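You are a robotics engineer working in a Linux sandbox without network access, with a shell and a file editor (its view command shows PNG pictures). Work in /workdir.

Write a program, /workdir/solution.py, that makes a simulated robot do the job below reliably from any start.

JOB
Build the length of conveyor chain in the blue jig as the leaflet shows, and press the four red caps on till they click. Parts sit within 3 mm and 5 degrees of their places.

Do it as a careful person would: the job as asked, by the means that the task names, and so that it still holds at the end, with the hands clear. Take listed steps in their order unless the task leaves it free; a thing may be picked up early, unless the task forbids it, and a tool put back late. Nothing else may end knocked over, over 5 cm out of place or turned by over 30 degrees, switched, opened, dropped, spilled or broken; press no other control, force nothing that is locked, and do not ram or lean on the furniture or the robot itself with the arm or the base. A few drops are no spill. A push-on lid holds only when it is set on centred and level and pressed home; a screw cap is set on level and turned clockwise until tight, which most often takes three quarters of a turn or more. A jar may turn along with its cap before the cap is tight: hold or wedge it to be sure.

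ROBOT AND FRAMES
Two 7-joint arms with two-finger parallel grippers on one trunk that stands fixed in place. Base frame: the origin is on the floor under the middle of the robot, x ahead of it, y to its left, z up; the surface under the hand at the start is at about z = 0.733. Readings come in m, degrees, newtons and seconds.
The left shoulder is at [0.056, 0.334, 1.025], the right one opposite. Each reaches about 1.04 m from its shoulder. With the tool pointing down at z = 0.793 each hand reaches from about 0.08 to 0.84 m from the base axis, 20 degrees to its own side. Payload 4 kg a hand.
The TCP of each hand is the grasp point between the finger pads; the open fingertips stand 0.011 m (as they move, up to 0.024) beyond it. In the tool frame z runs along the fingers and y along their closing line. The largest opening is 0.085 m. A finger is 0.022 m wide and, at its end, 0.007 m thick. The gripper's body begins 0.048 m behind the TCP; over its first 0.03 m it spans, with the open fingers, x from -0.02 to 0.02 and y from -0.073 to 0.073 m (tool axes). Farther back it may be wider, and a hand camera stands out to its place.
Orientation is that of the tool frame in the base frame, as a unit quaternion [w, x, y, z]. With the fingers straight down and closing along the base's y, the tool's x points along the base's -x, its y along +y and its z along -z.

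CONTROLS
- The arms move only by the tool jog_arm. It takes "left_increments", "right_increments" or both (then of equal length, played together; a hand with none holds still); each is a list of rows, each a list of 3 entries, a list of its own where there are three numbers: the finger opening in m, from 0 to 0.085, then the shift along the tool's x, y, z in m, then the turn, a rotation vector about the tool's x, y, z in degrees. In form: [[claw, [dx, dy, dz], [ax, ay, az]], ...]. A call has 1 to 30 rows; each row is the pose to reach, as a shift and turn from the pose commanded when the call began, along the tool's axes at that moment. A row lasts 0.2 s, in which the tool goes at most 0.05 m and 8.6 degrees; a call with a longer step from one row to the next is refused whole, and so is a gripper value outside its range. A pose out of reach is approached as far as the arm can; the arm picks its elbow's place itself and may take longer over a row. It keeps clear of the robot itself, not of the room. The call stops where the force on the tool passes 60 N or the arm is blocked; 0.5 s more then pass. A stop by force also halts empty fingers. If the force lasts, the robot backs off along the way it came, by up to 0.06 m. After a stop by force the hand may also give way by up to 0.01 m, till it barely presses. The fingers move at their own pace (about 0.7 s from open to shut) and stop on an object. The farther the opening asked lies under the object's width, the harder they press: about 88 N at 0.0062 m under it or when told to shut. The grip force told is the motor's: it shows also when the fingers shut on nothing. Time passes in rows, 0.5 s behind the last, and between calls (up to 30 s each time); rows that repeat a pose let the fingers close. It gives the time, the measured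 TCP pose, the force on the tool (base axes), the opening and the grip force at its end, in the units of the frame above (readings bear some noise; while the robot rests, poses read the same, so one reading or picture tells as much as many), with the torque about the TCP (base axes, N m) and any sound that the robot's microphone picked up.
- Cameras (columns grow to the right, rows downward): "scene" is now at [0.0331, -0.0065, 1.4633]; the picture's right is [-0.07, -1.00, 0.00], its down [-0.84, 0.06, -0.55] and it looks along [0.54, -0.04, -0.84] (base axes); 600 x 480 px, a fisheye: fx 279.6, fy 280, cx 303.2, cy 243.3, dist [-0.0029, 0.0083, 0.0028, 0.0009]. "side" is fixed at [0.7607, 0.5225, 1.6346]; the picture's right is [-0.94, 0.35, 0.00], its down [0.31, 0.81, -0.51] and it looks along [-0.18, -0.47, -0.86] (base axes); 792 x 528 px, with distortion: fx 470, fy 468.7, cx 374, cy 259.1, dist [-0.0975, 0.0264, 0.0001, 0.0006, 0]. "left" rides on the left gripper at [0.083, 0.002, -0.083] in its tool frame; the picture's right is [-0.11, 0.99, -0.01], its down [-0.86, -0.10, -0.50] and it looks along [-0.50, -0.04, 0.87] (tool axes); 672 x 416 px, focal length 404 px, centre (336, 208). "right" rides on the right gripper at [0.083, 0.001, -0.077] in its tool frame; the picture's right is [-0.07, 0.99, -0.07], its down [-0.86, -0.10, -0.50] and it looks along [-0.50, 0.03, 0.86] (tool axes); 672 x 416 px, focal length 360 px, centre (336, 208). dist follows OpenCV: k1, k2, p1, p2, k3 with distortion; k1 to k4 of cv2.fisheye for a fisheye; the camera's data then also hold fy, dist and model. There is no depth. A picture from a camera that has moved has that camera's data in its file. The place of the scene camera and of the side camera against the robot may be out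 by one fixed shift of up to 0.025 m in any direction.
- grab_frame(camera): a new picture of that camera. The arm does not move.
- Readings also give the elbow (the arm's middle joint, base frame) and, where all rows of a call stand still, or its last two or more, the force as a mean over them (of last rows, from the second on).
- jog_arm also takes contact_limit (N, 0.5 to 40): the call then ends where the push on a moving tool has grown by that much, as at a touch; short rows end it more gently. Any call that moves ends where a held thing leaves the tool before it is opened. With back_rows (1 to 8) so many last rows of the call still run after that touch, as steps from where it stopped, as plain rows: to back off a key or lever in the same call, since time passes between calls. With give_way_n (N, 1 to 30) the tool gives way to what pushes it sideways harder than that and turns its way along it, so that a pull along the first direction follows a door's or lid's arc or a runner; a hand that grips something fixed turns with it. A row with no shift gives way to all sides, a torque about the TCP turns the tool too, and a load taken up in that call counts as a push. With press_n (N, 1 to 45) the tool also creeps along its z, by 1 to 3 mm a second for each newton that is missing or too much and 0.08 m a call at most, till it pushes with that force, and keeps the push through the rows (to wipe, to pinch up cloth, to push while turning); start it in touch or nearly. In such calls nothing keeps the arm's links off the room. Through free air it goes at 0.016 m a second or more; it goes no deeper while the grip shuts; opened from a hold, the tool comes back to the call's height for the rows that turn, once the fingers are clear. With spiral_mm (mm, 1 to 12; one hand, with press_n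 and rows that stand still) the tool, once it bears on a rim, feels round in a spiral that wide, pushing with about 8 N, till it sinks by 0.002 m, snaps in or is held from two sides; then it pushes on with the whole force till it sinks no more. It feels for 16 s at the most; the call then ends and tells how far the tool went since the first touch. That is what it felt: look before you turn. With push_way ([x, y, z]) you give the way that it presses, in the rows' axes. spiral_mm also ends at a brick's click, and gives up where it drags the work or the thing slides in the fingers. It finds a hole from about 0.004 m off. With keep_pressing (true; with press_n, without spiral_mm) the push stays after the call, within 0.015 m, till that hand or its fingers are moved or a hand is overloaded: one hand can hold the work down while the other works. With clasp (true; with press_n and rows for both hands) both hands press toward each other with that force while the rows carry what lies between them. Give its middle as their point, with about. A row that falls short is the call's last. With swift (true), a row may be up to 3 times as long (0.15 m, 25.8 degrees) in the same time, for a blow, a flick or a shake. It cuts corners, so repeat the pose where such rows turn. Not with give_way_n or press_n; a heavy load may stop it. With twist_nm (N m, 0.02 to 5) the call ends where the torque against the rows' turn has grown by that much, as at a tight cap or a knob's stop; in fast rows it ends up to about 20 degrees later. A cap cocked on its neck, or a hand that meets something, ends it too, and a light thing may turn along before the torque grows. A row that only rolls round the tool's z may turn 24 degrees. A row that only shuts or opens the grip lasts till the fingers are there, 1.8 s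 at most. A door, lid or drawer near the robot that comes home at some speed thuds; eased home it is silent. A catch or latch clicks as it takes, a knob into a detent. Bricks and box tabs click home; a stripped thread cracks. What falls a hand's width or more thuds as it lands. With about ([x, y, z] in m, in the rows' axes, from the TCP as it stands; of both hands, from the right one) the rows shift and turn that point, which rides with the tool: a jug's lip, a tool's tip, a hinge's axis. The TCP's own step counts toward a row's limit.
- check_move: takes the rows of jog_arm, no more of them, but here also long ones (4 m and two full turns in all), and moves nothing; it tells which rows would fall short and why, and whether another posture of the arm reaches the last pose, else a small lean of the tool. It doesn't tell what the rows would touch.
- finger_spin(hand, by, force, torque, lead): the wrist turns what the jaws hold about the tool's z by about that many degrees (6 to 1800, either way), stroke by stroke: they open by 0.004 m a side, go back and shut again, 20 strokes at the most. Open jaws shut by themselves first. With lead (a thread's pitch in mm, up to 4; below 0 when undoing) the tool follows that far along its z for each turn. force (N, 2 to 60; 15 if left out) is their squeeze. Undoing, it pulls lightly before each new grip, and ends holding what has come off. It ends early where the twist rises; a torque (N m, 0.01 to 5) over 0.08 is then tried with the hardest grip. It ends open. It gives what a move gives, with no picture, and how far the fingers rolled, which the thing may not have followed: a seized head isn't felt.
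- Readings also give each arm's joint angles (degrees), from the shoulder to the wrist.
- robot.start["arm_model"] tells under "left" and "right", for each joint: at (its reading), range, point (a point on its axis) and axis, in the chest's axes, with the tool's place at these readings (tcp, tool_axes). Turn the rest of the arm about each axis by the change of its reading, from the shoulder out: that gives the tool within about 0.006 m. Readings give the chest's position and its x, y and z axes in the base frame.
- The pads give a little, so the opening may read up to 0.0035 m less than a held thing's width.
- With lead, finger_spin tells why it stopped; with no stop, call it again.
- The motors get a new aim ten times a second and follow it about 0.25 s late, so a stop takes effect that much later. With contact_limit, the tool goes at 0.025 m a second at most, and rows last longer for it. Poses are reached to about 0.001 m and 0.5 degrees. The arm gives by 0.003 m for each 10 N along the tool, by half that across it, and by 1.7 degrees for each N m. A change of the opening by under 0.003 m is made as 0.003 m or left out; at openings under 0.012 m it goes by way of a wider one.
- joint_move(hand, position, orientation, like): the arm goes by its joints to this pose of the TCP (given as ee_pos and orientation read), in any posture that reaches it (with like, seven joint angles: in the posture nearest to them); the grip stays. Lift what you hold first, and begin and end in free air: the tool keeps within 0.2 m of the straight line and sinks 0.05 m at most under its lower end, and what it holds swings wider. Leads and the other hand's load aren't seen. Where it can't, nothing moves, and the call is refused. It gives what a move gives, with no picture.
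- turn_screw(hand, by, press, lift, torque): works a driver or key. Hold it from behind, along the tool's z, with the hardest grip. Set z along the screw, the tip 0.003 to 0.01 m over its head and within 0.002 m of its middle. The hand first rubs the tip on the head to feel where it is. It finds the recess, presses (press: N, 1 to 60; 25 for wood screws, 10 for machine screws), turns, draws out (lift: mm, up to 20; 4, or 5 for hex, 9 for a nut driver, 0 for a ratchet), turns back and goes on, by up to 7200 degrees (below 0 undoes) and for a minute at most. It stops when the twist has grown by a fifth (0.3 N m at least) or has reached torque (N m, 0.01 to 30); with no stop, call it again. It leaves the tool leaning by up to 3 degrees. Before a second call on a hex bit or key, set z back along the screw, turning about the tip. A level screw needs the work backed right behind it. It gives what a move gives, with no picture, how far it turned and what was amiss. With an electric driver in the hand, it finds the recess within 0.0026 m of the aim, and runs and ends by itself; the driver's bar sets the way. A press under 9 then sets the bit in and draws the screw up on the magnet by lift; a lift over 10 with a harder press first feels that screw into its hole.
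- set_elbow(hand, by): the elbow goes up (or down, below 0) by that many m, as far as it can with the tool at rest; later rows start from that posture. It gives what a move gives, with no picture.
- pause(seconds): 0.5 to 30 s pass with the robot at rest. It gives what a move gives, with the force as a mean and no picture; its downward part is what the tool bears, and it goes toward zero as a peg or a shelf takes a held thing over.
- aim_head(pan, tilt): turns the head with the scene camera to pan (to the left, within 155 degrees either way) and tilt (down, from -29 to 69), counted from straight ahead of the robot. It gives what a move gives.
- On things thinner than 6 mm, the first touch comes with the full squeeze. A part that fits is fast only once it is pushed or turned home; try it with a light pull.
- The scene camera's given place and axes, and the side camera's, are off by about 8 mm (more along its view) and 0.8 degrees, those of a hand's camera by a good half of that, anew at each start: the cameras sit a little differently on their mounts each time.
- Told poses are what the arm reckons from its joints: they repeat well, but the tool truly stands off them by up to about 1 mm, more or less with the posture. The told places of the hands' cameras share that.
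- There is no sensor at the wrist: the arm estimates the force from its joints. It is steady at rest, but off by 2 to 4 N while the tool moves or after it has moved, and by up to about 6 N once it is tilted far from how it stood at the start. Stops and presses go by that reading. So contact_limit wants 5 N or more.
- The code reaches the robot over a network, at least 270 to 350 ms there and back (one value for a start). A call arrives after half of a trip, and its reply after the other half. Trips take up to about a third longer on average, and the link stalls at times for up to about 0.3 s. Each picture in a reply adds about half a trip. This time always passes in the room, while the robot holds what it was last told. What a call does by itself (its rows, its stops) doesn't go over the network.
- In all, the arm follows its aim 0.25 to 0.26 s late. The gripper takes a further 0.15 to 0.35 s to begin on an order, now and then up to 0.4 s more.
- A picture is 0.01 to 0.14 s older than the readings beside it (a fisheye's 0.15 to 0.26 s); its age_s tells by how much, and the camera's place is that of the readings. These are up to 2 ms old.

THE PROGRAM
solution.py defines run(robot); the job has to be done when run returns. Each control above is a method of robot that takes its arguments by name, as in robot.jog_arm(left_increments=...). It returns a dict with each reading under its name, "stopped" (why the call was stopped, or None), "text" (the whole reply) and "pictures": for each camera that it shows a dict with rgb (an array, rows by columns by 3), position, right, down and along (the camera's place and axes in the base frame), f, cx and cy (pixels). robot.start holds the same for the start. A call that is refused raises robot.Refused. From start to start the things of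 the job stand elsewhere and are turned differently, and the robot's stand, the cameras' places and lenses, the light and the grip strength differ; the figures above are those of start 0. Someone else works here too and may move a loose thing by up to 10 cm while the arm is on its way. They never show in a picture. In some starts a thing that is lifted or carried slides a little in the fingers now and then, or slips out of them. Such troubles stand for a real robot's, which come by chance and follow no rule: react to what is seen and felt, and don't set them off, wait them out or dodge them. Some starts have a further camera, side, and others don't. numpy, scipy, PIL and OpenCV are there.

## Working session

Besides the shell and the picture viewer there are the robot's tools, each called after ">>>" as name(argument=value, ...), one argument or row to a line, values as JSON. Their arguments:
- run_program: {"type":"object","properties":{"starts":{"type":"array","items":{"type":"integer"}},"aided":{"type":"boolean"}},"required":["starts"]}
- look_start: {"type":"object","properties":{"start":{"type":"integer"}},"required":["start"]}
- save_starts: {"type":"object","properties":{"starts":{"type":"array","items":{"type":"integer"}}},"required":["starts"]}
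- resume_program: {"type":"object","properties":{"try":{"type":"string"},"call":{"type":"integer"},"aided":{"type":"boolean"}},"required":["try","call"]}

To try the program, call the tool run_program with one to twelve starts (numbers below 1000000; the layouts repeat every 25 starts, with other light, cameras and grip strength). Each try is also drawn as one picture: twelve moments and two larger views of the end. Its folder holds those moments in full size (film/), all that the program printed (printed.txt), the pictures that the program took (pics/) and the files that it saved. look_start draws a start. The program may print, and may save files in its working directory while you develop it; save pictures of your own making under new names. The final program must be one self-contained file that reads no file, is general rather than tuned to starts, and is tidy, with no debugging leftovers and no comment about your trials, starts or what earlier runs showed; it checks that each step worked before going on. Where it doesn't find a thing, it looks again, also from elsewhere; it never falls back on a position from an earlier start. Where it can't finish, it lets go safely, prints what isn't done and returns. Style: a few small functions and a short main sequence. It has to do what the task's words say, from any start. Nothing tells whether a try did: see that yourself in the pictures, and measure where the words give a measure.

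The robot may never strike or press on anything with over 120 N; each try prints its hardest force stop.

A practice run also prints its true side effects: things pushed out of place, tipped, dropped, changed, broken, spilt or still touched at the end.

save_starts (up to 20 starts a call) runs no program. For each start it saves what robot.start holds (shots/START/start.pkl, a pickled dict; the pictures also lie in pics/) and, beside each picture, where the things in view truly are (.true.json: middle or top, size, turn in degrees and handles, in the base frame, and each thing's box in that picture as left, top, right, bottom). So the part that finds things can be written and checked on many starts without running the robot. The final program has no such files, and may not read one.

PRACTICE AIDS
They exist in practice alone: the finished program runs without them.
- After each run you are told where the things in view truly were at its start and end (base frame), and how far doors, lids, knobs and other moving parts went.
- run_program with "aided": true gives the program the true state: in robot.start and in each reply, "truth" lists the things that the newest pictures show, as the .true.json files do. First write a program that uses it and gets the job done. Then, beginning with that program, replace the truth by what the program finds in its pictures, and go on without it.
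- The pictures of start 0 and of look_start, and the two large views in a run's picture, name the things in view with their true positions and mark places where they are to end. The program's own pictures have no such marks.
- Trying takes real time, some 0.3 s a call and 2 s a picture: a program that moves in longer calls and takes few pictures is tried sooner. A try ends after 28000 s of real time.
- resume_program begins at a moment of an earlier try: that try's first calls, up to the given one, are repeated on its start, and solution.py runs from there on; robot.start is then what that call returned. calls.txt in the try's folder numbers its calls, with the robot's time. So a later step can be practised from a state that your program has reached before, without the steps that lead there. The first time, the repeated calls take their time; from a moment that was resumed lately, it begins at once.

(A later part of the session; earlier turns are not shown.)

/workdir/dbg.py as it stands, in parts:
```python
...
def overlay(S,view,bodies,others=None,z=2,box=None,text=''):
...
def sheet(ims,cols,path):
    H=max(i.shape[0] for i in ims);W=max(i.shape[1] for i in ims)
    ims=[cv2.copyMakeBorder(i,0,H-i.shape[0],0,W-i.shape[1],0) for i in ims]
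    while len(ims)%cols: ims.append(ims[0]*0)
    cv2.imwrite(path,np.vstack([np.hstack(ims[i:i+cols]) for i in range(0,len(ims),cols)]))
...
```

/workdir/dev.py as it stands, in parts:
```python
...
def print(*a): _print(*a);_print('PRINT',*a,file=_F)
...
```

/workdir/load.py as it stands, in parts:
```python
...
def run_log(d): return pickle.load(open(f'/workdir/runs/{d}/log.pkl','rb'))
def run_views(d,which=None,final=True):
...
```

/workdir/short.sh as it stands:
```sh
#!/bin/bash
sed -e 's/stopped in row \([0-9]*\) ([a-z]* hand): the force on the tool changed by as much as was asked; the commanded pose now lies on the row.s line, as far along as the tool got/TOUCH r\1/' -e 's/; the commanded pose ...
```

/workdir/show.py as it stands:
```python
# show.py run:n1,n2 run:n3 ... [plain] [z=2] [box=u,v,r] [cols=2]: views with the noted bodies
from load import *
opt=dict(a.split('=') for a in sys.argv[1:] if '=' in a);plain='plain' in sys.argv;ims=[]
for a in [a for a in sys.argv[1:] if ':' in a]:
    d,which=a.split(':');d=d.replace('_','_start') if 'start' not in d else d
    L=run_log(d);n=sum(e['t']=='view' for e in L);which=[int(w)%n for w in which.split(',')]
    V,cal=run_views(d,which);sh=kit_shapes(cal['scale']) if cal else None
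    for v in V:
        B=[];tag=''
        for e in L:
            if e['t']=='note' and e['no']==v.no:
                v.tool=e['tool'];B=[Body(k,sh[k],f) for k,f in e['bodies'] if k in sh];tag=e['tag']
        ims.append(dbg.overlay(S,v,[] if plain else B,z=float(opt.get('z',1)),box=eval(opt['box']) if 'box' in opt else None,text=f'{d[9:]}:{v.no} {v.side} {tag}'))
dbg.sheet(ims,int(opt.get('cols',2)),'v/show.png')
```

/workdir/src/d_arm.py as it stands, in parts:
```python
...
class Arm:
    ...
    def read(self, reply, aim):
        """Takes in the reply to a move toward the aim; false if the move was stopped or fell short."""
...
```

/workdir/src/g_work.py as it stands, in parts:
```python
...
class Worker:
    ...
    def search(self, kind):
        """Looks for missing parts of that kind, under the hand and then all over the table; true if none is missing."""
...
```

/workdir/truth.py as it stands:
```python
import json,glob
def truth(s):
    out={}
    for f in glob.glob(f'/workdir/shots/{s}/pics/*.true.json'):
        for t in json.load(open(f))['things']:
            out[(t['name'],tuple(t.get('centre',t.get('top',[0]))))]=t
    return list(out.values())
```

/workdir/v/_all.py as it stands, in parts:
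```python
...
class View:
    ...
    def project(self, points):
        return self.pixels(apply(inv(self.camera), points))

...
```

>>> run_program(
  starts=[14,15,16,17,18,19,20,22,23,24],
)

```text
start 14: the program did not end by itself; ended at 135 s after 51 calls; force stops 0; side effects: none; picture: runs/014_start14/film.png
truly, at the start (base frame, m): pin link middle [0.652, 0.26, 0.749], turned -111.0 degrees; pin link middle [0.387, 0.079, 0.749], turned -165.0 degrees; bush link middle [0.451, 0.217, 0.739], turned -151.0 degrees; bush link middle [0.469, 0.345, 0.739], turned -72.0 degrees; bush link middle [0.666, 0.382, 0.739], turned -74.0 degrees; chain roller middle [0.49, -0.085, 0.735], turned 153.0 degrees; chain roller middle [0.666, 0.104, 0.735], turned 166.0 degrees; chain roller middle [0.397, -0.121, 0.735], turned 64.0 degrees; chain roller middle [0.381, -0.047, 0.735], turned 119.0 degrees; chain roller middle [0.753, 0.099, 0.735], turned -148.0 degrees; chain roller middle [0.644, 0.16, 0.735], turned 162.0 degrees; inner plate middle [0.457, -0.268, 0.745], turned 114.0 degrees; inner plate middle [0.523, -0.265, 0.745], turned -95.0 degrees; inner plate middle [0.71, -0.266, 0.745], turned -109.0 degrees; outer plate middle [0.586, -0.269, 0.745], turned 83.0 degrees; outer plate middle [0.645, -0.262, 0.745], turned 89.0 degrees
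truly, at the end (base frame, m): pin link middle [0.652, 0.26, 0.749], turned -111.0 degrees; pin link middle [0.387, 0.079, 0.749], turned -165.0 degrees; bush link middle [0.451, 0.217, 0.739], turned -151.0 degrees; bush link middle [0.469, 0.345, 0.739], turned -72.0 degrees; bush link middle [0.666, 0.382, 0.739], turned -74.0 degrees; chain roller middle [0.49, -0.085, 0.735], turned 153.0 degrees; chain roller middle [0.666, 0.104, 0.735], turned 166.0 degrees; chain roller middle [0.397, -0.121, 0.735], turned 64.0 degrees; chain roller middle [0.381, -0.047, 0.735], turned 119.0 degrees; chain roller middle [0.753, 0.099, 0.735], turned -148.0 degrees; chain roller middle [0.644, 0.16, 0.735], turned 162.0 degrees; inner plate middle [0.457, -0.268, 0.745], turned 114.0 degrees; inner plate middle [0.523, -0.265, 0.745], turned -95.0 degrees; inner plate middle [0.71, -0.266, 0.745], turned -109.0 degrees; outer plate middle [0.586, -0.269, 0.745], turned 83.0 degrees; outer plate middle [0.645, -0.262, 0.745], turned 89.0 degrees

start 15: the program ran to its end; ended at 1499 s after 569 calls; force stops 0; side effects: none; picture: runs/014_start15/film.png
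truly, at the start (base frame, m): pin link middle [0.722, 0.205, 0.759], turned 68.0 degrees; pin link middle [0.524, 0.226, 0.759], turned -55.0 degrees; bush link middle [0.863, 0.214, 0.748], turned 78.0 degrees; bush link middle [0.737, 0.021, 0.748], turned 142.0 degrees; bush link middle [0.368, 0.036, 0.748], turned 29.0 degrees; chain roller middle [0.421, -0.194, 0.743], turned 86.0 degrees; chain roller middle [0.652, -0.085, 0.743], turned -70.0 degrees; chain roller middle [0.472, 0.163, 0.743], turned -121.0 degrees; chain roller middle [0.465, -0.133, 0.743], turned -175.0 degrees; chain roller middle [0.713, -0.164, 0.743], turned 65.0 degrees; chain roller middle [0.468, 0.056, 0.743], turned -155.0 degrees; inner plate middle [0.489, -0.329, 0.752], turned 79.0 degrees; inner plate middle [0.55, -0.337, 0.752], turned 86.0 degrees; inner plate middle [0.661, -0.35, 0.752], turned 76.0 degrees; outer plate middle [0.606, -0.346, 0.752], turned -107.0 degrees; outer plate middle [0.718, -0.356, 0.752], turned 72.0 degrees
truly, at the end (base frame, m): pin link middle [0.549, -0.107, 0.775], turned 88.0 degrees; pin link middle [0.553, -0.002, 0.775], turned -92.0 degrees; bush link middle [0.551, -0.055, 0.77], turned 88.0 degrees; bush link middle [0.547, -0.16, 0.77], turned 88.0 degrees; bush link middle [0.555, 0.051, 0.77], turned 88.0 degrees; chain roller middle [0.546, -0.186, 0.77], turned 158.0 degrees; chain roller middle [0.553, -0.028, 0.77], turned -133.0 degrees; chain roller middle [0.555, 0.025, 0.77], turned -153.0 degrees; chain roller middle [0.548, -0.134, 0.77], turned 122.0 degrees; chain roller middle [0.557, 0.077, 0.77], turned 62.0 degrees; chain roller middle [0.55, -0.081, 0.77], turned -20.0 degrees; inner plate middle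 [0.551, -0.055, 0.781], turned 88.0 degrees; inner plate middle [0.555, 0.051, 0.781], turned 88.0 degrees; inner plate middle [0.547, -0.16, 0.781], turned 88.0 degrees; outer plate middle [0.553, -0.002, 0.786], turned -92.0 degrees; outer plate middle [0.549, -0.107, 0.786], turned 88.0 degrees
The chain is built and its caps clicked.
real 1643 cpu 248

start 16: the program ran to its end; ended at 1894 s after 683 calls; force stops 0; side effects: none; picture: runs/014_start16/film.png
truly, at the start (base frame, m): pin link middle [0.552, 0.196, 0.759], turned 87.0 degrees; pin link middle [0.731, -0.082, 0.759], turned -112.0 degrees; bush link middle [0.786, 0.124, 0.749], turned -178.0 degrees; bush link middle [0.532, -0.002, 0.749], turned 141.0 degrees; bush link middle [0.887, 0.2, 0.749], turned 133.0 degrees; chain roller middle [0.707, 0.16, 0.744], turned 55.0 degrees; chain roller middle [0.622, 0.229, 0.744], turned -111.0 degrees; chain roller middle [0.528, -0.123, 0.744], turned -48.0 degrees; chain roller middle [0.622, 0.093, 0.744], turned 166.0 degrees; chain roller middle [0.483, -0.48, 0.744], turned -149.0 degrees; chain roller middle [0.506, -0.263, 0.744], turned 34.0 degrees; inner plate middle [0.698, -0.385, 0.755], turned -72.0 degrees; inner plate middle [0.591, -0.38, 0.755], turned -86.0 degrees; inner plate middle [0.645, -0.376, 0.755], turned 83.0 degrees; outer plate middle [0.529, -0.377, 0.755], turned -105.0 degrees; outer plate middle [0.755, -0.387, 0.755], turned -102.0 degrees
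truly, at the end (base frame, m): pin link middle [0.636, -0.065, 0.775], turned 80.0 degrees; pin link middle [0.618, -0.164, 0.775], turned -100.0 degrees; bush link middle [0.645, -0.015, 0.77], turned -100.0 degrees; bush link middle [0.627, -0.114, 0.77], turned 80.0 degrees; bush link middle [0.61, -0.213, 0.77], turned -100.0 degrees; chain roller middle [0.65, 0.009, 0.77], turned 30.0 degrees; chain roller middle [0.632, -0.089, 0.77], turned 149.0 degrees; chain roller middle [0.623, -0.138, 0.77], turned -73.0 degrees; chain roller middle [0.64, -0.04, 0.77], turned 170.0 degrees; chain roller middle [0.605, -0.237, 0.77], turned -85.0 degrees; chain roller middle [0.614, -0.188, 0.77], turned 38.0 degrees; inner plate middle [0.645, -0.015, 0.78], turned 80.0 degrees; inner plate middle [0.627, -0.114, 0.78], turned -100.0 degrees; inner plate middle [0.61, -0.213, 0.78], turned 80.0 degrees; outer plate middle [0.538, -0.349, 0.758], turned -6.0 degrees; outer plate middle [0.636, -0.064, 0.785], turned -100.0 degrees
Giving up: no further outer plate was found.
Not fitted: outer plate, cap, cap, cap, cap
real 1503 cpu 264

start 17: the program ran to its end; ended at 1628 s after 649 calls; force stops 0; side effects: chain inner2 was dropped, not set down; picture: runs/014_start17/film.png
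truly, at the start (base frame, m): pin link middle [0.834, 0.223, 0.757], turned 39.0 degrees; pin link middle [0.705, 0.311, 0.757], turned -145.0 degrees; bush link middle [0.516, 0.234, 0.748], turned -31.0 degrees; bush link middle [0.704, -0.116, 0.748], turned 92.0 degrees; bush link middle [0.679, 0.045, 0.748], turned 88.0 degrees; chain roller middle [0.421, 0.019, 0.743], turned -86.0 degrees; chain roller middle [0.42, -0.147, 0.743], turned -14.0 degrees; chain roller middle [0.314, -0.082, 0.743], turned 177.0 degrees; chain roller middle [0.626, -0.05, 0.743], turned -170.0 degrees; chain roller middle [0.646, -0.239, 0.743], turned 62.0 degrees; chain roller middle [0.402, -0.027, 0.743], turned 62.0 degrees; inner plate middle [0.576, -0.36, 0.753], turned 130.0 degrees; inner plate middle [0.63, -0.325, 0.753], turned 125.0 degrees; inner plate middle [0.524, -0.394, 0.753], turned 120.0 degrees; outer plate middle [0.414, -0.467, 0.753], turned -62.0 degrees; outer plate middle [0.469, -0.43, 0.753], turned -53.0 degrees
truly, at the end (base frame, m): pin link middle [0.537, -0.116, 0.773], turned 90.0 degrees; pin link middle [0.537, -0.019, 0.773], turned -90.0 degrees; bush link middle [0.537, -0.164, 0.768], turned -90.0 degrees; bush link middle [0.536, 0.03, 0.768], turned 91.0 degrees; bush link middle [0.537, -0.067, 0.768], turned 90.0 degrees; chain roller middle [0.537, -0.091, 0.768], turned -134.0 degrees; chain roller middle [0.536, -0.043, 0.768], turned -74.0 degrees; chain roller middle [0.537, -0.188, 0.768], turned -156.0 degrees; chain roller middle [0.536, 0.054, 0.768], turned -168.0 degrees; chain roller middle [0.537, -0.14, 0.768], turned 2.0 degrees; inner plate middle [0.536, 0.03, 0.778], turned 91.0 degrees; inner plate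 middle [0.663, -0.37, 0.747], turned 84.0 degrees; inner plate middle [0.537, -0.067, 0.778], turned 90.0 degrees; outer plate middle [0.537, -0.116, 0.783], turned -90.0 degrees; outer plate middle [0.537, -0.019, 0.783], turned -89.0 degrees; retaining cap middle [0.537, -0.14, 0.792], turned 131.0 degrees
The chain is built and its caps clicked.
real 1471 cpu 181

start 18: the program ran to its end; ended at 1900 s after 660 calls; force stops 0; side effects: none; picture: runs/014_start18/film.png
truly, at the start (base frame, m): pin link middle [0.901, 0.412, 0.756], turned 36.0 degrees; pin link middle [0.376, 0.344, 0.756], turned 88.0 degrees; bush link middle [0.565, 0.285, 0.747], turned -26.0 degrees; bush link middle [0.704, 0.391, 0.747], turned -50.0 degrees; bush link middle [0.779, 0.337, 0.747], turned -90.0 degrees; chain roller middle [0.471, 0.186, 0.743], turned -88.0 degrees; chain roller middle [0.739, 0.426, 0.743], turned 136.0 degrees; chain roller middle [0.55, 0.161, 0.743], turned -62.0 degrees; chain roller middle [0.645, 0.315, 0.743], turned 32.0 degrees; chain roller middle [0.818, -0.085, 0.743], turned 70.0 degrees; chain roller middle [0.804, 0.013, 0.743], turned -144.0 degrees; inner plate middle [0.544, -0.158, 0.754], turned -97.0 degrees; inner plate middle [0.711, -0.228, 0.754], turned 56.0 degrees; inner plate middle [0.655, -0.205, 0.754], turned 48.0 degrees; outer plate middle [0.605, -0.181, 0.754], turned 64.0 degrees; outer plate middle [0.758, -0.255, 0.754], turned 43.0 degrees
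truly, at the end (base frame, m): pin link middle [0.652, 0.102, 0.771], turned 102.0 degrees; pin link middle [0.672, 0.01, 0.771], turned -78.0 degrees; bush link middle [0.681, -0.036, 0.766], turned -79.0 degrees; bush link middle [0.643, 0.148, 0.766], turned -77.0 degrees; bush link middle [0.662, 0.056, 0.766], turned -78.0 degrees; chain roller middle [0.677, -0.013, 0.767], turned -138.0 degrees; chain roller middle [0.638, 0.17, 0.767], turned 73.0 degrees; chain roller middle [0.667, 0.033, 0.767], turned -95.0 degrees; chain roller middle [0.657, 0.078, 0.767], turned -15.0 degrees; chain roller middle [0.686, -0.059, 0.767], turned -10.0 degrees; chain roller middle [0.648, 0.125, 0.767], turned 139.0 degrees; inner plate middle [0.643, 0.148, 0.776], turned -77.0 degrees; inner plate middle [0.681, -0.036, 0.776], turned -79.0 degrees; inner plate middle [0.662, 0.055, 0.776], turned 102.0 degrees; outer plate middle [0.653, 0.102, 0.781], turned 102.0 degrees; outer plate middle [0.672, 0.01, 0.781], turned 102.0 degrees
The chain is built and its caps clicked.
real 1941 cpu 444

start 19: the program ran to its end; ended at 1557 s after 577 calls; force stops 0; side effects: none; picture: runs/014_start19/film.png
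truly, at the start (base frame, m): pin link middle [0.472, 0.318, 0.75], turned 79.0 degrees; pin link middle [0.589, 0.379, 0.75], turned -102.0 degrees; bush link middle [0.686, 0.394, 0.74], turned 143.0 degrees; bush link middle [0.714, 0.108, 0.74], turned 138.0 degrees; bush link middle [0.69, 0.299, 0.74], turned -135.0 degrees; chain roller middle [0.776, 0.38, 0.735], turned 66.0 degrees; chain roller middle [0.458, 0.103, 0.735], turned 145.0 degrees; chain roller middle [0.838, 0.147, 0.735], turned -122.0 degrees; chain roller middle [0.69, -0.009, 0.735], turned 111.0 degrees; chain roller middle [0.715, 0.178, 0.735], turned -31.0 degrees; chain roller middle [0.526, 0.147, 0.735], turned 165.0 degrees; inner plate middle [0.753, -0.275, 0.744], turned 80.0 degrees; inner plate middle [0.63, -0.249, 0.744], turned 77.0 degrees; inner plate middle [0.689, -0.262, 0.744], turned 79.0 degrees; outer plate middle [0.562, -0.236, 0.744], turned 81.0 degrees; outer plate middle [0.812, -0.289, 0.744], turned 72.0 degrees
truly, at the end (base frame, m): pin link middle [0.627, 0.029, 0.766], turned 95.0 degrees; pin link middle [0.618, 0.131, 0.766], turned -85.0 degrees; bush link middle [0.614, 0.181, 0.761], turned 96.0 degrees; bush link middle [0.631, -0.022, 0.761], turned 95.0 degrees; bush link middle [0.623, 0.08, 0.761], turned -86.0 degrees; chain roller middle [0.621, 0.105, 0.761], turned 11.0 degrees; chain roller middle [0.629, 0.003, 0.761], turned 89.0 degrees; chain roller middle [0.634, -0.048, 0.761], turned 138.0 degrees; chain roller middle [0.617, 0.156, 0.761], turned 172.0 degrees; chain roller middle [0.611, 0.207, 0.761], turned -30.0 degrees; chain roller middle [0.625, 0.054, 0.761], turned -146.0 degrees; inner plate middle [0.631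, -0.022, 0.772], turned 94.0 degrees; inner plate middle [0.614, 0.182, 0.772], turned -84.0 degrees; inner plate middle [0.623, 0.08, 0.772], turned -86.0 degrees; outer plate middle [0.619, 0.131, 0.777], turned -85.0 degrees; outer plate middle [0.627, 0.029, 0.777], turned 94.0 degrees
The chain is built and its caps clicked.
real 1558 cpu 198

start 20: the program ran to its end; ended at 1578 s after 625 calls; force stops 0; side effects: none; picture: runs/014_start20/film.png
truly, at the start (base frame, m): pin link middle [0.519, 0.004, 0.758], turned 51.0 degrees; pin link middle [0.591, 0.281, 0.758], turned -29.0 degrees; bush link middle [0.49, 0.146, 0.748], turned -9.0 degrees; bush link middle [0.952, 0.311, 0.748], turned 64.0 degrees; bush link middle [0.762, 0.097, 0.748], turned -104.0 degrees; chain roller middle [0.698, 0.01, 0.744], turned 112.0 degrees; chain roller middle [0.697, -0.117, 0.744], turned -53.0 degrees; chain roller middle [0.632, 0.352, 0.744], turned -2.0 degrees; chain roller middle [0.548, -0.127, 0.744], turned -139.0 degrees; chain roller middle [0.749, -0.112, 0.744], turned 70.0 degrees; chain roller middle [0.773, 0.227, 0.744], turned -177.0 degrees; inner plate middle [0.572, -0.219, 0.753], turned -126.0 degrees; inner plate middle [0.617, -0.255, 0.753], turned -131.0 degrees; inner plate middle [0.662, -0.291, 0.753], turned 52.0 degrees; outer plate middle [0.703, -0.325, 0.753], turned -118.0 degrees; outer plate middle [0.753, -0.364, 0.753], turned 56.0 degrees
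truly, at the end (base frame, m): pin link middle [0.644, -0.045, 0.774], turned 89.0 degrees; pin link middle [0.646, 0.054, 0.774], turned -91.0 degrees; bush link middle [0.646, 0.105, 0.769], turned -90.0 degrees; bush link middle [0.643, -0.096, 0.769], turned -92.0 degrees; bush link middle [0.645, 0.004, 0.769], turned -91.0 degrees; chain roller middle [0.643, -0.121, 0.769], turned -128.0 degrees; chain roller middle [0.644, -0.071, 0.769], turned -114.0 degrees; chain roller middle [0.647, 0.13, 0.769], turned 14.0 degrees; chain roller middle [0.645, -0.021, 0.769], turned -156.0 degrees; chain roller middle [0.646, 0.029, 0.769], turned 8.0 degrees; chain roller middle [0.647, 0.079, 0.769], turned 43.0 degrees; inner plate middle [0.646, 0.005, 0.78], turned -91.0 degrees; inner plate middle [0.647, 0.105, 0.78], turned -90.0 degrees; inner plate middle [0.643, -0.095, 0.78], turned 89.0 degrees; outer plate middle [0.646, 0.054, 0.785], turned -90.0 degrees; outer plate middle [0.644, -0.046, 0.785], turned 89.0 degrees
Not fitted: cap
real 1537 cpu 111

start 22: the program ran to its end; ended at 2261 s after 898 calls; force stops 0; side effects: chain cap1 on the floor; picture: runs/014_start22/film.png
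truly, at the start (base frame, m): pin link middle [0.448, 0.055, 0.755], turned 105.0 degrees; pin link middle [0.888, 0.136, 0.755], turned 67.0 degrees; bush link middle [0.732, 0.134, 0.744], turned 80.0 degrees; bush link middle [0.628, 0.225, 0.744], turned -30.0 degrees; bush link middle [0.585, 0.033, 0.744], turned 94.0 degrees; chain roller middle [0.716, -0.198, 0.739], turned -30.0 degrees; chain roller middle [0.492, 0.144, 0.739], turned 154.0 degrees; chain roller middle [0.494, -0.286, 0.739], turned 39.0 degrees; chain roller middle [0.499, -0.152, 0.739], turned 94.0 degrees; chain roller middle [0.746, -0.144, 0.739], turned 6.0 degrees; chain roller middle [0.768, -0.406, 0.739], turned 24.0 degrees; inner plate middle [0.439, -0.381, 0.749], turned -108.0 degrees; inner plate middle [0.547, -0.42, 0.749], turned -109.0 degrees; inner plate middle [0.654, -0.461, 0.749], turned -127.0 degrees; outer plate middle [0.6, -0.442, 0.749], turned 67.0 degrees; outer plate middle [0.49, -0.405, 0.749], turned 73.0 degrees
truly, at the end (base frame, m): pin link middle [0.613, -0.153, 0.771], turned -101.0 degrees; pin link middle [0.632, -0.048, 0.771], turned 80.0 degrees; bush link middle [0.641, 0.003, 0.766], turned 80.0 degrees; bush link middle [0.603, -0.204, 0.766], turned -101.0 degrees; bush link middle [0.622, -0.1, 0.766], turned 80.0 degrees; chain roller middle [0.627, -0.075, 0.766], turned -100.0 degrees; chain roller middle [0.646, 0.029, 0.766], turned 160.0 degrees; chain roller middle [0.608, -0.179, 0.766], turned -32.0 degrees; chain roller middle [0.618, -0.126, 0.766], turned 109.0 degrees; chain roller middle [0.637, -0.023, 0.766], turned 56.0 degrees; chain roller middle [0.597, -0.23, 0.766], turned 122.0 degrees; inner plate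 middle [0.603, -0.204, 0.777], turned -101.0 degrees; inner plate middle [0.623, -0.101, 0.777], turned -100.0 degrees; inner plate middle [0.641, 0.003, 0.777], turned -100.0 degrees; outer plate middle [0.631, -0.048, 0.782], turned 80.0 degrees; outer plate middle [0.613, -0.153, 0.782], turned 80.0 degrees
Giving up: the left arm was held up on its way.
Not fitted: cap
real 1871 cpu 254

start 23: the program ran to its end; ended at 1648 s after 621 calls; force stops 0; side effects: none; picture: runs/014_start23/film.png
truly, at the start (base frame, m): pin link middle [0.416, -0.02, 0.751], turned 101.0 degrees; pin link middle [0.708, 0.122, 0.751], turned -140.0 degrees; bush link middle [0.901, 0.183, 0.742], turned -54.0 degrees; bush link middle [0.5, 0.056, 0.742], turned 85.0 degrees; bush link middle [0.548, 0.213, 0.742], turned 117.0 degrees; chain roller middle [0.706, 0.008, 0.738], turned 138.0 degrees; chain roller middle [0.786, 0.167, 0.738], turned -93.0 degrees; chain roller middle [0.509, -0.038, 0.738], turned 69.0 degrees; chain roller middle [0.404, -0.174, 0.738], turned 18.0 degrees; chain roller middle [0.774, -0.056, 0.738], turned 89.0 degrees; chain roller middle [0.682, -0.186, 0.738], turned -120.0 degrees; inner plate middle [0.486, -0.32, 0.749], turned 88.0 degrees; inner plate middle [0.735, -0.373, 0.749], turned 84.0 degrees; inner plate middle [0.676, -0.363, 0.749], turned 85.0 degrees; outer plate middle [0.613, -0.348, 0.749], turned 83.0 degrees; outer plate middle [0.546, -0.334, 0.749], turned 81.0 degrees
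truly, at the end (base frame, m): pin link middle [0.605, -0.027, 0.766], turned 81.0 degrees; pin link middle [0.59, -0.119, 0.766], turned -100.0 degrees; bush link middle [0.582, -0.166, 0.761], turned -100.0 degrees; bush link middle [0.613, 0.02, 0.761], turned 80.0 degrees; bush link middle [0.598, -0.073, 0.761], turned 80.0 degrees; chain roller middle [0.593, -0.097, 0.762], turned 37.0 degrees; chain roller middle [0.617, 0.043, 0.762], turned -148.0 degrees; chain roller middle [0.61, -0.003, 0.762], turned 120.0 degrees; chain roller middle [0.578, -0.189, 0.762], turned 94.0 degrees; chain roller middle [0.602, -0.05, 0.762], turned 4.0 degrees; chain roller middle [0.586, -0.143, 0.762], turned -175.0 degrees; inner plate middle [0.582, -0.166, 0.771], turned 81.0 degrees; inner plate middle [0.598, -0.073, 0.771], turned 79.0 degrees; inner plate middle [0.614, 0.02, 0.771], turned 80.0 degrees; outer plate middle [0.618, -0.353, 0.749], turned 84.0 degrees; outer plate middle [0.589, -0.345, 0.749], turned 85.0 degrees
Giving up: a outer plate could not be built in.
Not fitted: outer plate, outer plate, cap, cap, cap, cap
real 1205 cpu 123

start 24: the program ran to its end; ended at 1758 s after 622 calls; force stops 0; side effects: none; picture: runs/014_start24/film.png
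truly, at the start (base frame, m): pin link middle [0.456, 0.333, 0.762], turned -133.0 degrees; pin link middle [0.416, 0.092, 0.762], turned 133.0 degrees; bush link middle [0.692, 0.083, 0.752], turned -135.0 degrees; bush link middle [0.607, 0.267, 0.752], turned -76.0 degrees; bush link middle [0.733, 0.312, 0.752], turned 80.0 degrees; chain roller middle [0.53, -0.059, 0.747], turned 10.0 degrees; chain roller middle [0.508, 0.006, 0.747], turned -134.0 degrees; chain roller middle [0.707, 0.147, 0.747], turned -156.0 degrees; chain roller middle [0.497, -0.195, 0.747], turned 91.0 degrees; chain roller middle [0.512, -0.402, 0.747], turned -60.0 degrees; chain roller middle [0.684, -0.089, 0.747], turned -172.0 degrees; inner plate middle [0.679, -0.305, 0.756], turned 96.0 degrees; inner plate middle [0.619, -0.304, 0.756], turned 92.0 degrees; inner plate middle [0.794, -0.325, 0.756], turned -91.0 degrees; outer plate middle [0.737, -0.32, 0.756], turned -102.0 degrees; outer plate middle [0.558, -0.293, 0.756], turned -72.0 degrees
truly, at the end (base frame, m): pin link middle [0.607, -0.095, 0.778], turned 91.0 degrees; pin link middle [0.606, 0.005, 0.778], turned 91.0 degrees; bush link middle [0.607, -0.146, 0.773], turned -89.0 degrees; bush link middle [0.605, 0.055, 0.773], turned -89.0 degrees; bush link middle [0.606, -0.045, 0.773], turned 90.0 degrees; chain roller middle [0.606, -0.02, 0.773], turned -48.0 degrees; chain roller middle [0.606, -0.07, 0.773], turned 139.0 degrees; chain roller middle [0.606, 0.03, 0.773], turned -96.0 degrees; chain roller middle [0.607, -0.12, 0.773], turned 91.0 degrees; chain roller middle [0.608, -0.17, 0.773], turned 1.0 degrees; chain roller middle [0.605, 0.081, 0.773], turned 129.0 degrees; inner plate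 middle [0.604, 0.055, 0.784], turned -89.0 degrees; inner plate middle [0.606, -0.045, 0.784], turned -90.0 degrees; inner plate middle [0.607, -0.146, 0.784], turned -90.0 degrees; outer plate middle [0.607, -0.095, 0.789], turned -89.0 degrees; outer plate middle [0.606, 0.005, 0.789], turned 91.0 degrees
The chain is built and its caps clicked.
real 1938 cpu 266
```

```bash
cd /workdir; tail -5 runs/014_start14/notes.txt | ./short.sh; cat runs/014_start14/printed.txt | tail -5; tail -2 runs/014_start14/calls.txt; python3 stats.py 014 spiral 2>&1 | tail -25; grep -h WALL runs/014*/notes.txt | grep -o "WALL[0-9.]*" | sort | head -5
```

```text
  42 joi l 116.3 [.5058,.3486,1.0494] H-0 L25 R0 g85.1 F [1.0,-.5,.1]
  45 joi l 121.7 [.5548,.3143,1.0337] H11 L24 R-12 g85.1 F [-.2,.0,-.1]
  46 joi l 125.4 [.6081,.2739,1.0171] H15 L45 R-0 g85.1 F [.6,.1,.0]
  49 joi l 133.4 [.5783,.0536,1.0237] H0 L55 R-0 g85.1 F [1.9,.2,1.9]
leaflet score=0.89
50 134.8 s pause
51 135.1 s grab_frame
Traceback (most recent call last):
  File "/workdir/stats.py", line 8, in <module>
    c=[e for e in pickle.load(open(f[:-9]+'log.pkl','rb')) if e['t']=='cal']
                              ~~~~^^^^^^^^^^^^^^^^^^^^^^^
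FileNotFoundError: [Errno 2] No such file or directory: 'runs/014_start14/log.pkl'
WALL
WALL0.028
WALL0.035
WALL0.068
WALL0.083
```

```bash
cd /workdir && cat > story.py <<'E'
# story.py RUN [starts]: one line for each seat that had trouble
import glob,re,sys,itertools
for f in sorted(glob.glob(f'runs/{sys.argv[1]}_*/notes.txt')):
    st=f.split('start')[1].split('/')[0]
    if sys.argv[2:] and st not in sys.argv[2:]: continue
    for sec in open(f).read().split('===== kind=')[1:]:
        ev=[];n=0
        for l in sec.split('\n')[1:]:
            if l.startswith('DROP'): ev.append('D')
            elif l.startswith('search'):
                n+='lost=None' in l
                if 'lacks=False' in l: ev.append('s%d%s'%(n,'' if 'lost=None' in l else 'T'));n=0
            elif l.startswith(('close','PRINT Try','PRINT Giv','check')):
                if n: ev.append('s%dFAIL'%n);n=0
                if l.startswith('close'): ev.append('c%s(%s;%s)'%(l.split()[1][1:],l.split('tilt=')[1].strip('[]'),round(float(re.search(r'cost=(\S+)',l).group(1)))))
                elif l.startswith('check'): ev.append('K')
                elif len(l)>22: ev.append('!'+next((w for w in('slipped','missed','longer','met','room','lies','sit','onto','brought','held up','lifted') if w in l),l[6:]))
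        if len(ev)>2: print(st,sec.split(' number')[0],*ev)
E
python3 story.py 014
```

```text
15 pin link c14(0;1) D s1 c16(0;0) K
15 pin link c19(0;0) D s1 c21(0;0) K
15 bush link c30(0;1) D s1 c32(0;0) K
15 roller c44(0;1) D s1 c46(0;1) K
15 cap c70(0;1) D s1 c72(0;1) K
15 cap c81(180;12) s1T c83(90;6) s1 c85(0;1) K
16 pin link c14(0;1) D s1T c16(0;0) K
16 pin link c19(103;11) s1T c21(103;6) s1 c23(0;0) K
16 bush link c29(0;2) D s1 c31(0;2) !missed s1 c33(0;1) K
16 bush link c36(0;2) D s1 c38(0;2) K
16 inner plate c62(0;1) D s1 c64(0;1) K
16 outer plate c70(0;1) D s1 c72(0;1) K
16 outer plate c75(0;2) !missed s1 c77(0;4) !missed s1 c79(0;6) !missed s1 c81(0;7) !missed s1 c83(0;7) !missed s1T c85(15;9) !missed s36FAIL K K K !Giving up: no further outer plate was found.
17 bush link c23(0;0) !missed s1 c25(0;0) !slipped s1 c27(0;0) K
17 roller c48(0;1) D s1T c50(90;1) K
17 inner plate c53(0;1) D s1 c55(0;1) K
17 inner plate c61(0;1) D s36FAIL K
17 outer plate c99(0;1) D s1 c101(0;1) K
18 pin link c14(0;1) D s1T c16(0;2) K
18 pin link c19(103;11) s1T c21(103;6) s1 c23(0;0) K
18 bush link c32(0;0) D s1 c34(0;0) K
18 inner plate c61(0;1) D s1 c63(0;1) K
18 cap c75(0;1) D s1 c77(0;1) K
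18 cap c80(0;1) D s5 c86(180;12) s1T c88(90;6) s1 c90(0;1) K
18 cap c93(180;12) s1T c95(90;6) s1 c97(0;1) K
19 bush link c20(0;0) D s1 c22(0;0) K
19 bush link c25(0;0) D s1T c27(0;0) K
19 bush link c30(105;11) D s1 c32(0;0) K
19 inner plate c56(0;1) D s1 c58(0;1) !slipped s1 c60(0;1) K
19 cap c72(0;1) D s1T c74(0;1) K
19 cap c80(0;1) D s1 c82(0;1) K
19 cap c85(90;6) s1 c87(0;1) K
20 pin link c17(0;0) D s1 c19(0;1) K
20 bush link c28(0;1) !missed s1 c30(0;7) s1 c32(0;0) K
20 roller c35(0;1) D s1 c37(0;1) !slipped s2 c40(0;0) K
20 roller c46(0;1) D s1 c48(0;1) K
20 roller c57(0;1) D s1 c59(0;1) K
20 inner plate c68(0;1) !slipped s1 c70(0;1) K
20 cap c79(0;1) D s1 c81(0;1) K
20 cap c84(0;1) K K
20 cap c88(0;1) D s1 c90(0;1) K
22 pin link c14(0;1) D s1T c16(0;1) K
22 pin link c19(103;6) D s1 c21(0;1) K
22 bush link c27(0;0) D s1 c29(0;0) K
22 roller c38(0;1) D s1 c40(0;1) K
22 roller c46(0;1) D s1 c48(0;1) K
22 roller c54(0;2) D s1 c56(0;1) K
22 cap c77(0;1) !slipped s36FAIL K K K c117(0;1) K
22 cap !lies s36FAIL K K K c159(0;1) K
22 cap !lies s27FAIL !held up
23 pin link c14(0;1) !missed s1 c16(0;0) !slipped s1 c18(0;0) K
23 bush link c24(0;0) D s1 c26(0;0) K
23 roller c44(0;1) D s1 c46(0;1) K
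23 roller c52(0;1) D s1 c54(0;1) K
23 inner plate c57(0;1) D s1 c59(0;1) K
23 inner plate c65(0;4) !missed s1 c67(0;6) !missed s1 c69(0;9) !missed s1 c71(0;11) !missed s1 c73(0;12) !missed s1 c75(0;14) !missed s1 c77(0;15) !missed s1 c79(0;6) K
23 outer plate c82(0;4) !missed s1 c84(0;4) !missed s1 c86(0;6) !missed s1 c88(0;6) !missed s1 c90(0;8) !missed s1 c92(0;8) !missed s1 c94(0;10) !missed s1 c96(0;10) !missed s1 c98(0;12) !missed s1 c100(0;12) !missed s1 !Giving up: a outer plate could not be built in.
24 pin link c17(0;0) D s1T c19(103;6) s1 c21(0;0) K
24 bush link c30(0;1) D s1 c32(0;1) K
24 inner plate c53(0;1) D s1 c55(0;2) K
24 inner plate c59(0;1) D s1 c61(0;1) K
24 cap c74(0;1) D s1 c76(0;1) K
24 cap c82(0;1) D s2 c85(0;1) K
24 cap c88(180;12) s1T c90(90;6) s1 c92(0;1) K
```

```bash
cd /workdir; grep "WALL0" runs/014*/notes.txt | cut -c14-40,70- | ./short.sh 150 | head -8; echo; grep -h "leant\|blocked\|REFUSED\|out of reach" runs/014*/notes.txt | ./short.sh 260 | head; echo; sed -n '/^close v84/,/=====/p' runs/014_start20/notes.txt | tail -26 | grep -v "g85" | ./short.sh 170; sed -n '/^close v77/,/^search/p' runs/014_start22/notes.txt | tail -7 | ./short.sh 200
```

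```text
t15/notes.txt:  1 joi l 7.20 R-0 g85.3 F [-1.6,1.1,-.1] WALL0.068
t16/notes.txt:  1 joi l 7.5 L-0 R-0 g85.2 F [2.0,-.5,-.5] WALL0.083
t17/notes.txt:  1 joi l 7.40 R-0 g85.2 F [.7,.6,-.3] WALL0.089
t19/notes.txt:  1 joi l 7.2 L-0 R-0 g85.1 F [-.4,-1.1,-.7] WALL0.089
t20/notes.txt:  1 joi l 7.20 R0 g85.2 F [-.7,.0,-.7] WALL0.028
t24/notes.txt:  1 joi l 7.4L-0 R0 g85.2 F [1.2,-1.3,1.4] WALL0.035

  REFUSED joint_move it found no way there; nothing moved {'hand': 'left','position': [.40145736087239636,-.3116546016110897,.9865425386170543],'orientation': [.230874306617517,.7681739149643408,-.4435054165891108,.3998860292237748],'like': [27.777691046904206
  REFUSED joint_move it found no way there; nothing moved {'hand': 'left','position': [.26303223948167326,-.1425709376384648,1.0314566745951597],'orientation': [.0885213269013769,.9076733711903687,-.24321034680169393,.33036608954935204],'like': [34.72073642002
  REFUSED joint_move it found no way there; nothing moved {'hand': 'right','position': [.19955311793943403,.28441986140542463,1.0156359556391332],'orientation': [-.09904576054128753,.8923991008325228,.23911761839433449,.3696438106143861],'like': [60.1610275403
  REFUSED joint_move it found no way there; nothing moved {'hand': 'left','position': [.4179750537314999,-.32420983761349975,.9975639201693343],'orientation': [.2113091308703498,.7848855672213959,-.4531538935183249,.36599815077066683],'like': [29.7221157935157
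  REFUSED joint_move it found no way there; nothing moved {'hand': 'left','position': [.48512082005829754,-.01995472409841531,1.0002115355843295],'orientation': [.11942853716012991,.9169905705628514,-.16084506561381856,.34495504472074906],'like': [3.3157320225
  REFUSED joint_move it found no way there; nothing moved {'hand': 'left','position': [.4179750537314999,-.32420983761349975,.9975639201693343],'orientation': [.2113091308703498,.7848855672213959,-.4531538935183249,.36599815077066683],'like': [29.7221157935157
  REFUSED joint_move it found no way there; nothing moved {'hand': 'left','position': [.7603124487416427,-.20030248498597336,.9975639201693343],'orientation': [.10938165494661503,.875426098065593,-.23456971600980445,.4082178936767347],'like': [25.4630864566506
  891 jog l 2251.4 [.4962,-.2944,.9875] H-56 L52 R-2 g85.3 F [.4,1.4,-4.8] stops so far: 1 stopped in row 6 (right hand): the arm was blocked (hand on the other arm)

seat jig [-.5,-.4,-.0] [-.0,.02,.19] v85 sup 0.58 890
  538 jog l 1372.7 [.6457,.028,.8392] H-1 L10 R0 g22.5 F [-1.5,-.1,.0] cl=15
  539 jog l 1376.4 [.6457,.029,.8275] H-1 L10 R0 g22.5 F [-.7,-.3,.5] cl=6 TOUCH r14
short mm=[-.03,.4,7.78]
  540 jog l 1379.8 [.6505,.029,.8232] H-1 L11 R0 g22.5 F [-10.5,8.0,41.4] press_n=42
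  541 jog l 1382.1 [.6502,.0293,.8232] H-1 L11 R0 g31.2 F [-.5,-.5,-.5]
  542 joi l 1383.1 [.6502,.0293,.8233] H-1 L11 R0 g31.2 F [-.5,-.6,-.4]
  543 jog l 1384.7 [.6499,.029,.8565] H-1 L11 R0 g31.2 F [.2,.0,-.4]
  544 jog l 1386.5 [.65,.029,.8561] H-1 L11 R0 g84.9 F [.3,.0,-.5]
  545 joi l 1387.8 [.6128,.0297,.9019] H0 L10 R-0 g84.9 F [.5,.4,1.0]
check d [-.7,.1,.0] [.0,.0,-.0] v86 sup 0.34 122 colour=True
  548 joi l 1393.8 [.6031,-.0125,.8888] H45 L25 R-0 g84.9 F [-1.7,-.4,-.2]
check d [.2,-1.2,.0] [.0,.0,.0] v87 sup 0.51 115 colour=True
  551 joi l 1397.9 [.6449,.0272,.8693] H44 L25 R-0 g84.9 F [-1.5,-.9,.2]
  552 jog l 1400.7 [.6444,.027,.8696] H44 L25 R0 g0.0 F [-1.3,.0,-.1]
  553 jog l 1407.5 [.6447,.0258,.8347] H44 L25 R0 g0.0 F [-2.8,-.6,.0] cl=6 TOUCH r30
  554 jog l 1410.8 [.6438,.0231,.8328] H44 L25 R0 g0.0 F [-20.7,6.0,45.2] press_n=45
  555 joi l 1412.0 [.643,.0225,.8336] H44 L25 R0 g0.0 F [-3.3,.8,1.1]
  556 jog l 1413.4 [.6436,.0235,.8566] H44 L25 R1 g0.0 F [-1.0,-.1,-1.2]
  557 joi l 1414.6 [.6447,.0272,.8688] H44 L25 R-0 g0.0 F [-1.2,.7,-1.0]
  558 jog l 1415.6 [.6447,.0269,.8689] H44 L25 R-0 g0.0 F [-1.3,.6,-.9]
  559 jog l 1422.1 [.6448,.027,.8348] H44 L25 R-0 g0.0 F [-2.6,-.8,1.8] cl=6 TOUCH r28
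  560 jog l 1425.5 [.6463,.0261,.8333] H44 L25 R1 g0.0 F [-17.2,6.6,44.2] press_n=45
  561 joi l 1426.7 [.6463,.0253,.8331] H44 L25 R0 g0.0 F [-.6,.3,.9]
  562 jog l 1428.1 [.6461,.0257,.8571] H44 L25 R1 g0.0 F [.7,-1.2,-1.0]
===== kind=cap number=-1
  484 jog r 1256.0 [.714,.0479,.7628] H-0 L20 R-0 g32.5 F [.0,1.5,-.7] cl=6
  485 jog r 1257.5 [.714,.0478,.763] H-0 L20 R-0 g23.5 F [.1,1.6,-.7]
  486 jog r 1260.0 [.7132,.0484,.8551] H-0 L20 R-0 g16.8 F [.8,1.3,-.5] stopped in row 8 (right hand): the held thing left the tool
PRINT Trying again: the cap slipped out of the fingers.
  487 jog r 1262.3 [.7133,.0484,.855] H-0 L20 R-0 g85.3 F [.8,1.3,-.4]
  488 joi r 1264.1 [.6818,.0366,.8809] H-0 L25 R-0 g85.3 F [1.5,1.6,-.8]
search v78 sup 0.99 94 lost=None lacks=True
```

```bash
cd /workdir && cat > caps.py <<'E'
import glob,re,sys,numpy as np
for f in sorted(glob.glob(f'runs/{sys.argv[1]}_*/notes.txt')):
    L=open(f).read().split('\n');o=[]
    for i,l in enumerate(L):
        if 'press_n=42' in l:
            s=eval(L[i-1].split('=')[1]);j=max(k for k in range(i) if ' jog ' in L[k]);p=[np.array(eval(re.search(r'\[.*?\]',x).group(0))) for x in(L[j],l)];d=(p[1]-p[0])*1e3
            o.append('%s%s %.1f>%.1f(%.0f,%.0f)%s'%(l.split()[2],re.search(r'L\S+',l).group(0),s[2],s[2]+d[2],d[0],d[1],'' if 'snap' in l else 'NO'))
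    if o: print(f[5:8],f.split('start')[1].split('/')[0],' | '.join(o))
E
python3 caps.py '01*'; python3 - <<'E'
from load import *
V,c=run_views('014_start20',[85,86,87,91]);L=run_log('014_start20');f=[e for e in L if e['t']=='note' and e['no']==86][0]['bodies'][0][1]
dbg.sheet([dbg.overlay(S,v,[],z=2,box=(*v.project(f[:3,3]+(0,0,.01)),80),text=str(v.no)) for v in V],4,'v/show.png')
E
```

```text
010 0 rL31 6.7>-0.8(1,-1) | rL31 5.3>-0.4(0,-0) | lL10 1.8>0.7(1,-1) | lL10 1.4>0.2(0,-0)
010 4 rL20 1.3>-7.1(1,1) | rL20 1.7>-6.3(1,-1) | rL30 1.4>-6.5(0,-0) | rL20 1.2>-7.1(1,-1)
011 10 rL21 6.7>-1.1(1,0) | rL20 6.1>-0.4(1,-0) | rL20 0.9>-0.5(1,0) | lL20 5.8>-0.6(0,-0)
011 21 rL31 1.2>0.1(0,0) | rL31 7.2>-0.4(-0,1)
011 6 rL20 1.1>-5.3(1,1) | rL20 0.8>-6.4(0,1) | rL31 0.9>-6.1(1,1)
011 8 rL20 6.2>-0.7(1,0) | rL20 6.3>-6.5(0,0) | rL31 1.0>-6.2(1,1) | rL10 7.0>-5.1(1,1)
013 1 rL10 2.1>-6.5(3,0) | rL31 1.7>-7.0(1,-1) | rL11 2.0>-6.6(2,1) | rL31 1.6>-6.8(1,-1)
013 11 rL10 1.8>-7.3(2,0)NO | rL20 2.4>-6.9(2,0) | rL10 2.0>-7.5(3,0) | rL10 2.1>-7.3(1,-0)NO
013 12 rL10 2.1>0.8(0,1) | rL11 1.7>-6.6(3,1)NO | rL31 1.2>-6.7(1,0) | rL11 1.7>0.4(1,0)
013 13 rL10 1.5>-5.9(2,0) | rL21 1.8>-5.8(2,-0) | rL10 1.5>-5.5(3,-0) | lL21 1.6>-5.4(2,-1)
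013 2 rL11 1.7>0.4(1,1) | rL20 -0.5>-1.8(1,1) | rL32 4.6>-1.4(1,1) | lL21 6.0>0.4(1,-1)
013 21 rL20 1.8>0.4(-0,0) | rL21 1.8>0.6(1,-0) | rL31 1.7>0.3(0,-0) | rL31 6.7>-0.6(0,1)
013 5 rL10 1.8>0.7(1,1) | rL21 1.9>0.5(-0,0) | rL21 1.8>-6.1(2,1)NO | rL0 1.4>-6.8(2,-1)NO
013 6 rL10 1.7>0.2(1,-0) | rL11 6.6>0.4(0,-0) | rL32 1.8>-6.7(3,-0) | rL32 1.6>0.4(1,-0)
013 7 rL21 2.1>-6.1(3,0) | rL21 6.9>-6.2(6,1)NO | rL20 2.1>0.5(0,0) | rL10 1.9>0.8(1,1)
013 9 rL11 7.3>0.4(0,0) | rL10 7.3>0.2(0,-0) | rL41 1.7>0.2(-0,-0) | rL21 7.6>0.6(0,-1)
014 15 rL21 1.9>0.5(1,1) | rL10 2.0>0.3(1,0) | rL11 2.0>0.7(0,0) | rL20 1.5>0.3(-1,0)
014 17 rL10 7.0>0.8(1,0) | rL11 2.1>-0.1(1,-0) | rL11 1.9>0.4(1,0) | rL11 1.8>0.5(1,-0)
014 18 rL20 1.6>0.5(1,1) | lL10 7.2>0.1(1,-1) | rL21 1.8>0.8(1,1) | lL21 2.4>0.7(2,-1)NO
014 19 rL31 6.3>-6.4(1,0) | rL31 1.8>-6.3(2,0) | rL32 1.7>-5.7(1,1) | rL21 2.2>-6.0(2,-0)
014 20 rL20 2.5>-5.9(1,1)NO | lL11 7.8>3.5(5,0)NO | rL31 6.4>-6.3(2,0) | rL32 1.4>-6.4(2,-0)
014 22 rL10 1.7>-5.8(3,1) | rL20 1.9>-6.1(1,-0) | lL21 1.8>0.3(1,-1)
014 24 rL21 2.1>0.6(1,1) | rL31 1.6>0.2(0,1) | lL31 1.9>0.4(0,0) | rL21 1.6>0.4(0,0)
```

View /workdir/v/show.png

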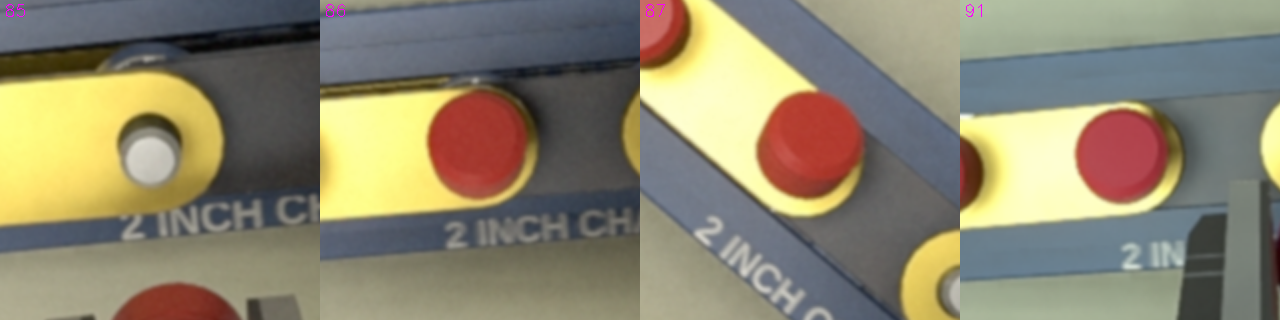

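```bash
cd /workdir; for s in 23 16; do grep -B2 "PRINT.*missed the .* plate" runs/014_start$s/notes.txt | grep -v "PRINT\|--" | ./short.sh 100 | sed -n '1,4p;7,8p'; done; python3 show.py 014_23:65,82 014_16:75 014_17:62
```

```text
  400 jog r 1020.3 [.5043,-.3326,.7679] H-98 L0 R-12 g36.8 F [-.2,.9,1.5] cl=6
  401 jog r 1021.7 [.5055,-.3327,.7706] H-98 L-0 R-13 g21.2 F [-.5,.3,7.6]
  412 jog r 1059.5 [.5086,-.3337,.7681] H-99 L-0 R-12 g36.8 F [-1.4,.0,1.3] cl=6
  413 jog r 1061.3 [.5094,-.3338,.7712] H-99 L-0 R-13 g20.0 F [-1.5,-.2,9.0]
  436 jog r 1134.4 [.5196,-.336,.7687] H-100 L0 R-12 g36.5 F [.0,1.2,1.8] cl=6
  437 jog r 1136.0 [.5206,-.3363,.7708] H-100 L-0 R-13 g20.3 F [.1,1.1,5.6]
  483 jog r 1317.1 [.5309,-.3846,.7749] H-3 L0 R0 g38.4 F [-1.1,.4,-.3] cl=6
  484 jog r 1318.7 [.5315,-.3848,.7759] H-3 L0 R0 g22.4 F [-1.1,.3,2.4]
  495 jog r 1349.4 [.5323,-.3773,.775] H-4 L-0 R-0 g38.8 F [-1.9,.8,-.8] cl=6
  496 jog r 1350.8 [.533,-.3778,.7762] H-4 L0 R-0 g22.0 F [-1.9,-.3,.9]
  519 jog r 1411.2 [.5359,-.3627,.775] H-8 L0 R0 g38.8 F [-.5,.9,.1] cl=6
  520 jog r 1412.7 [.5363,-.3632,.7764] H-8 L0 R0 g22.0 F [-1.2,.5,2.5]
```

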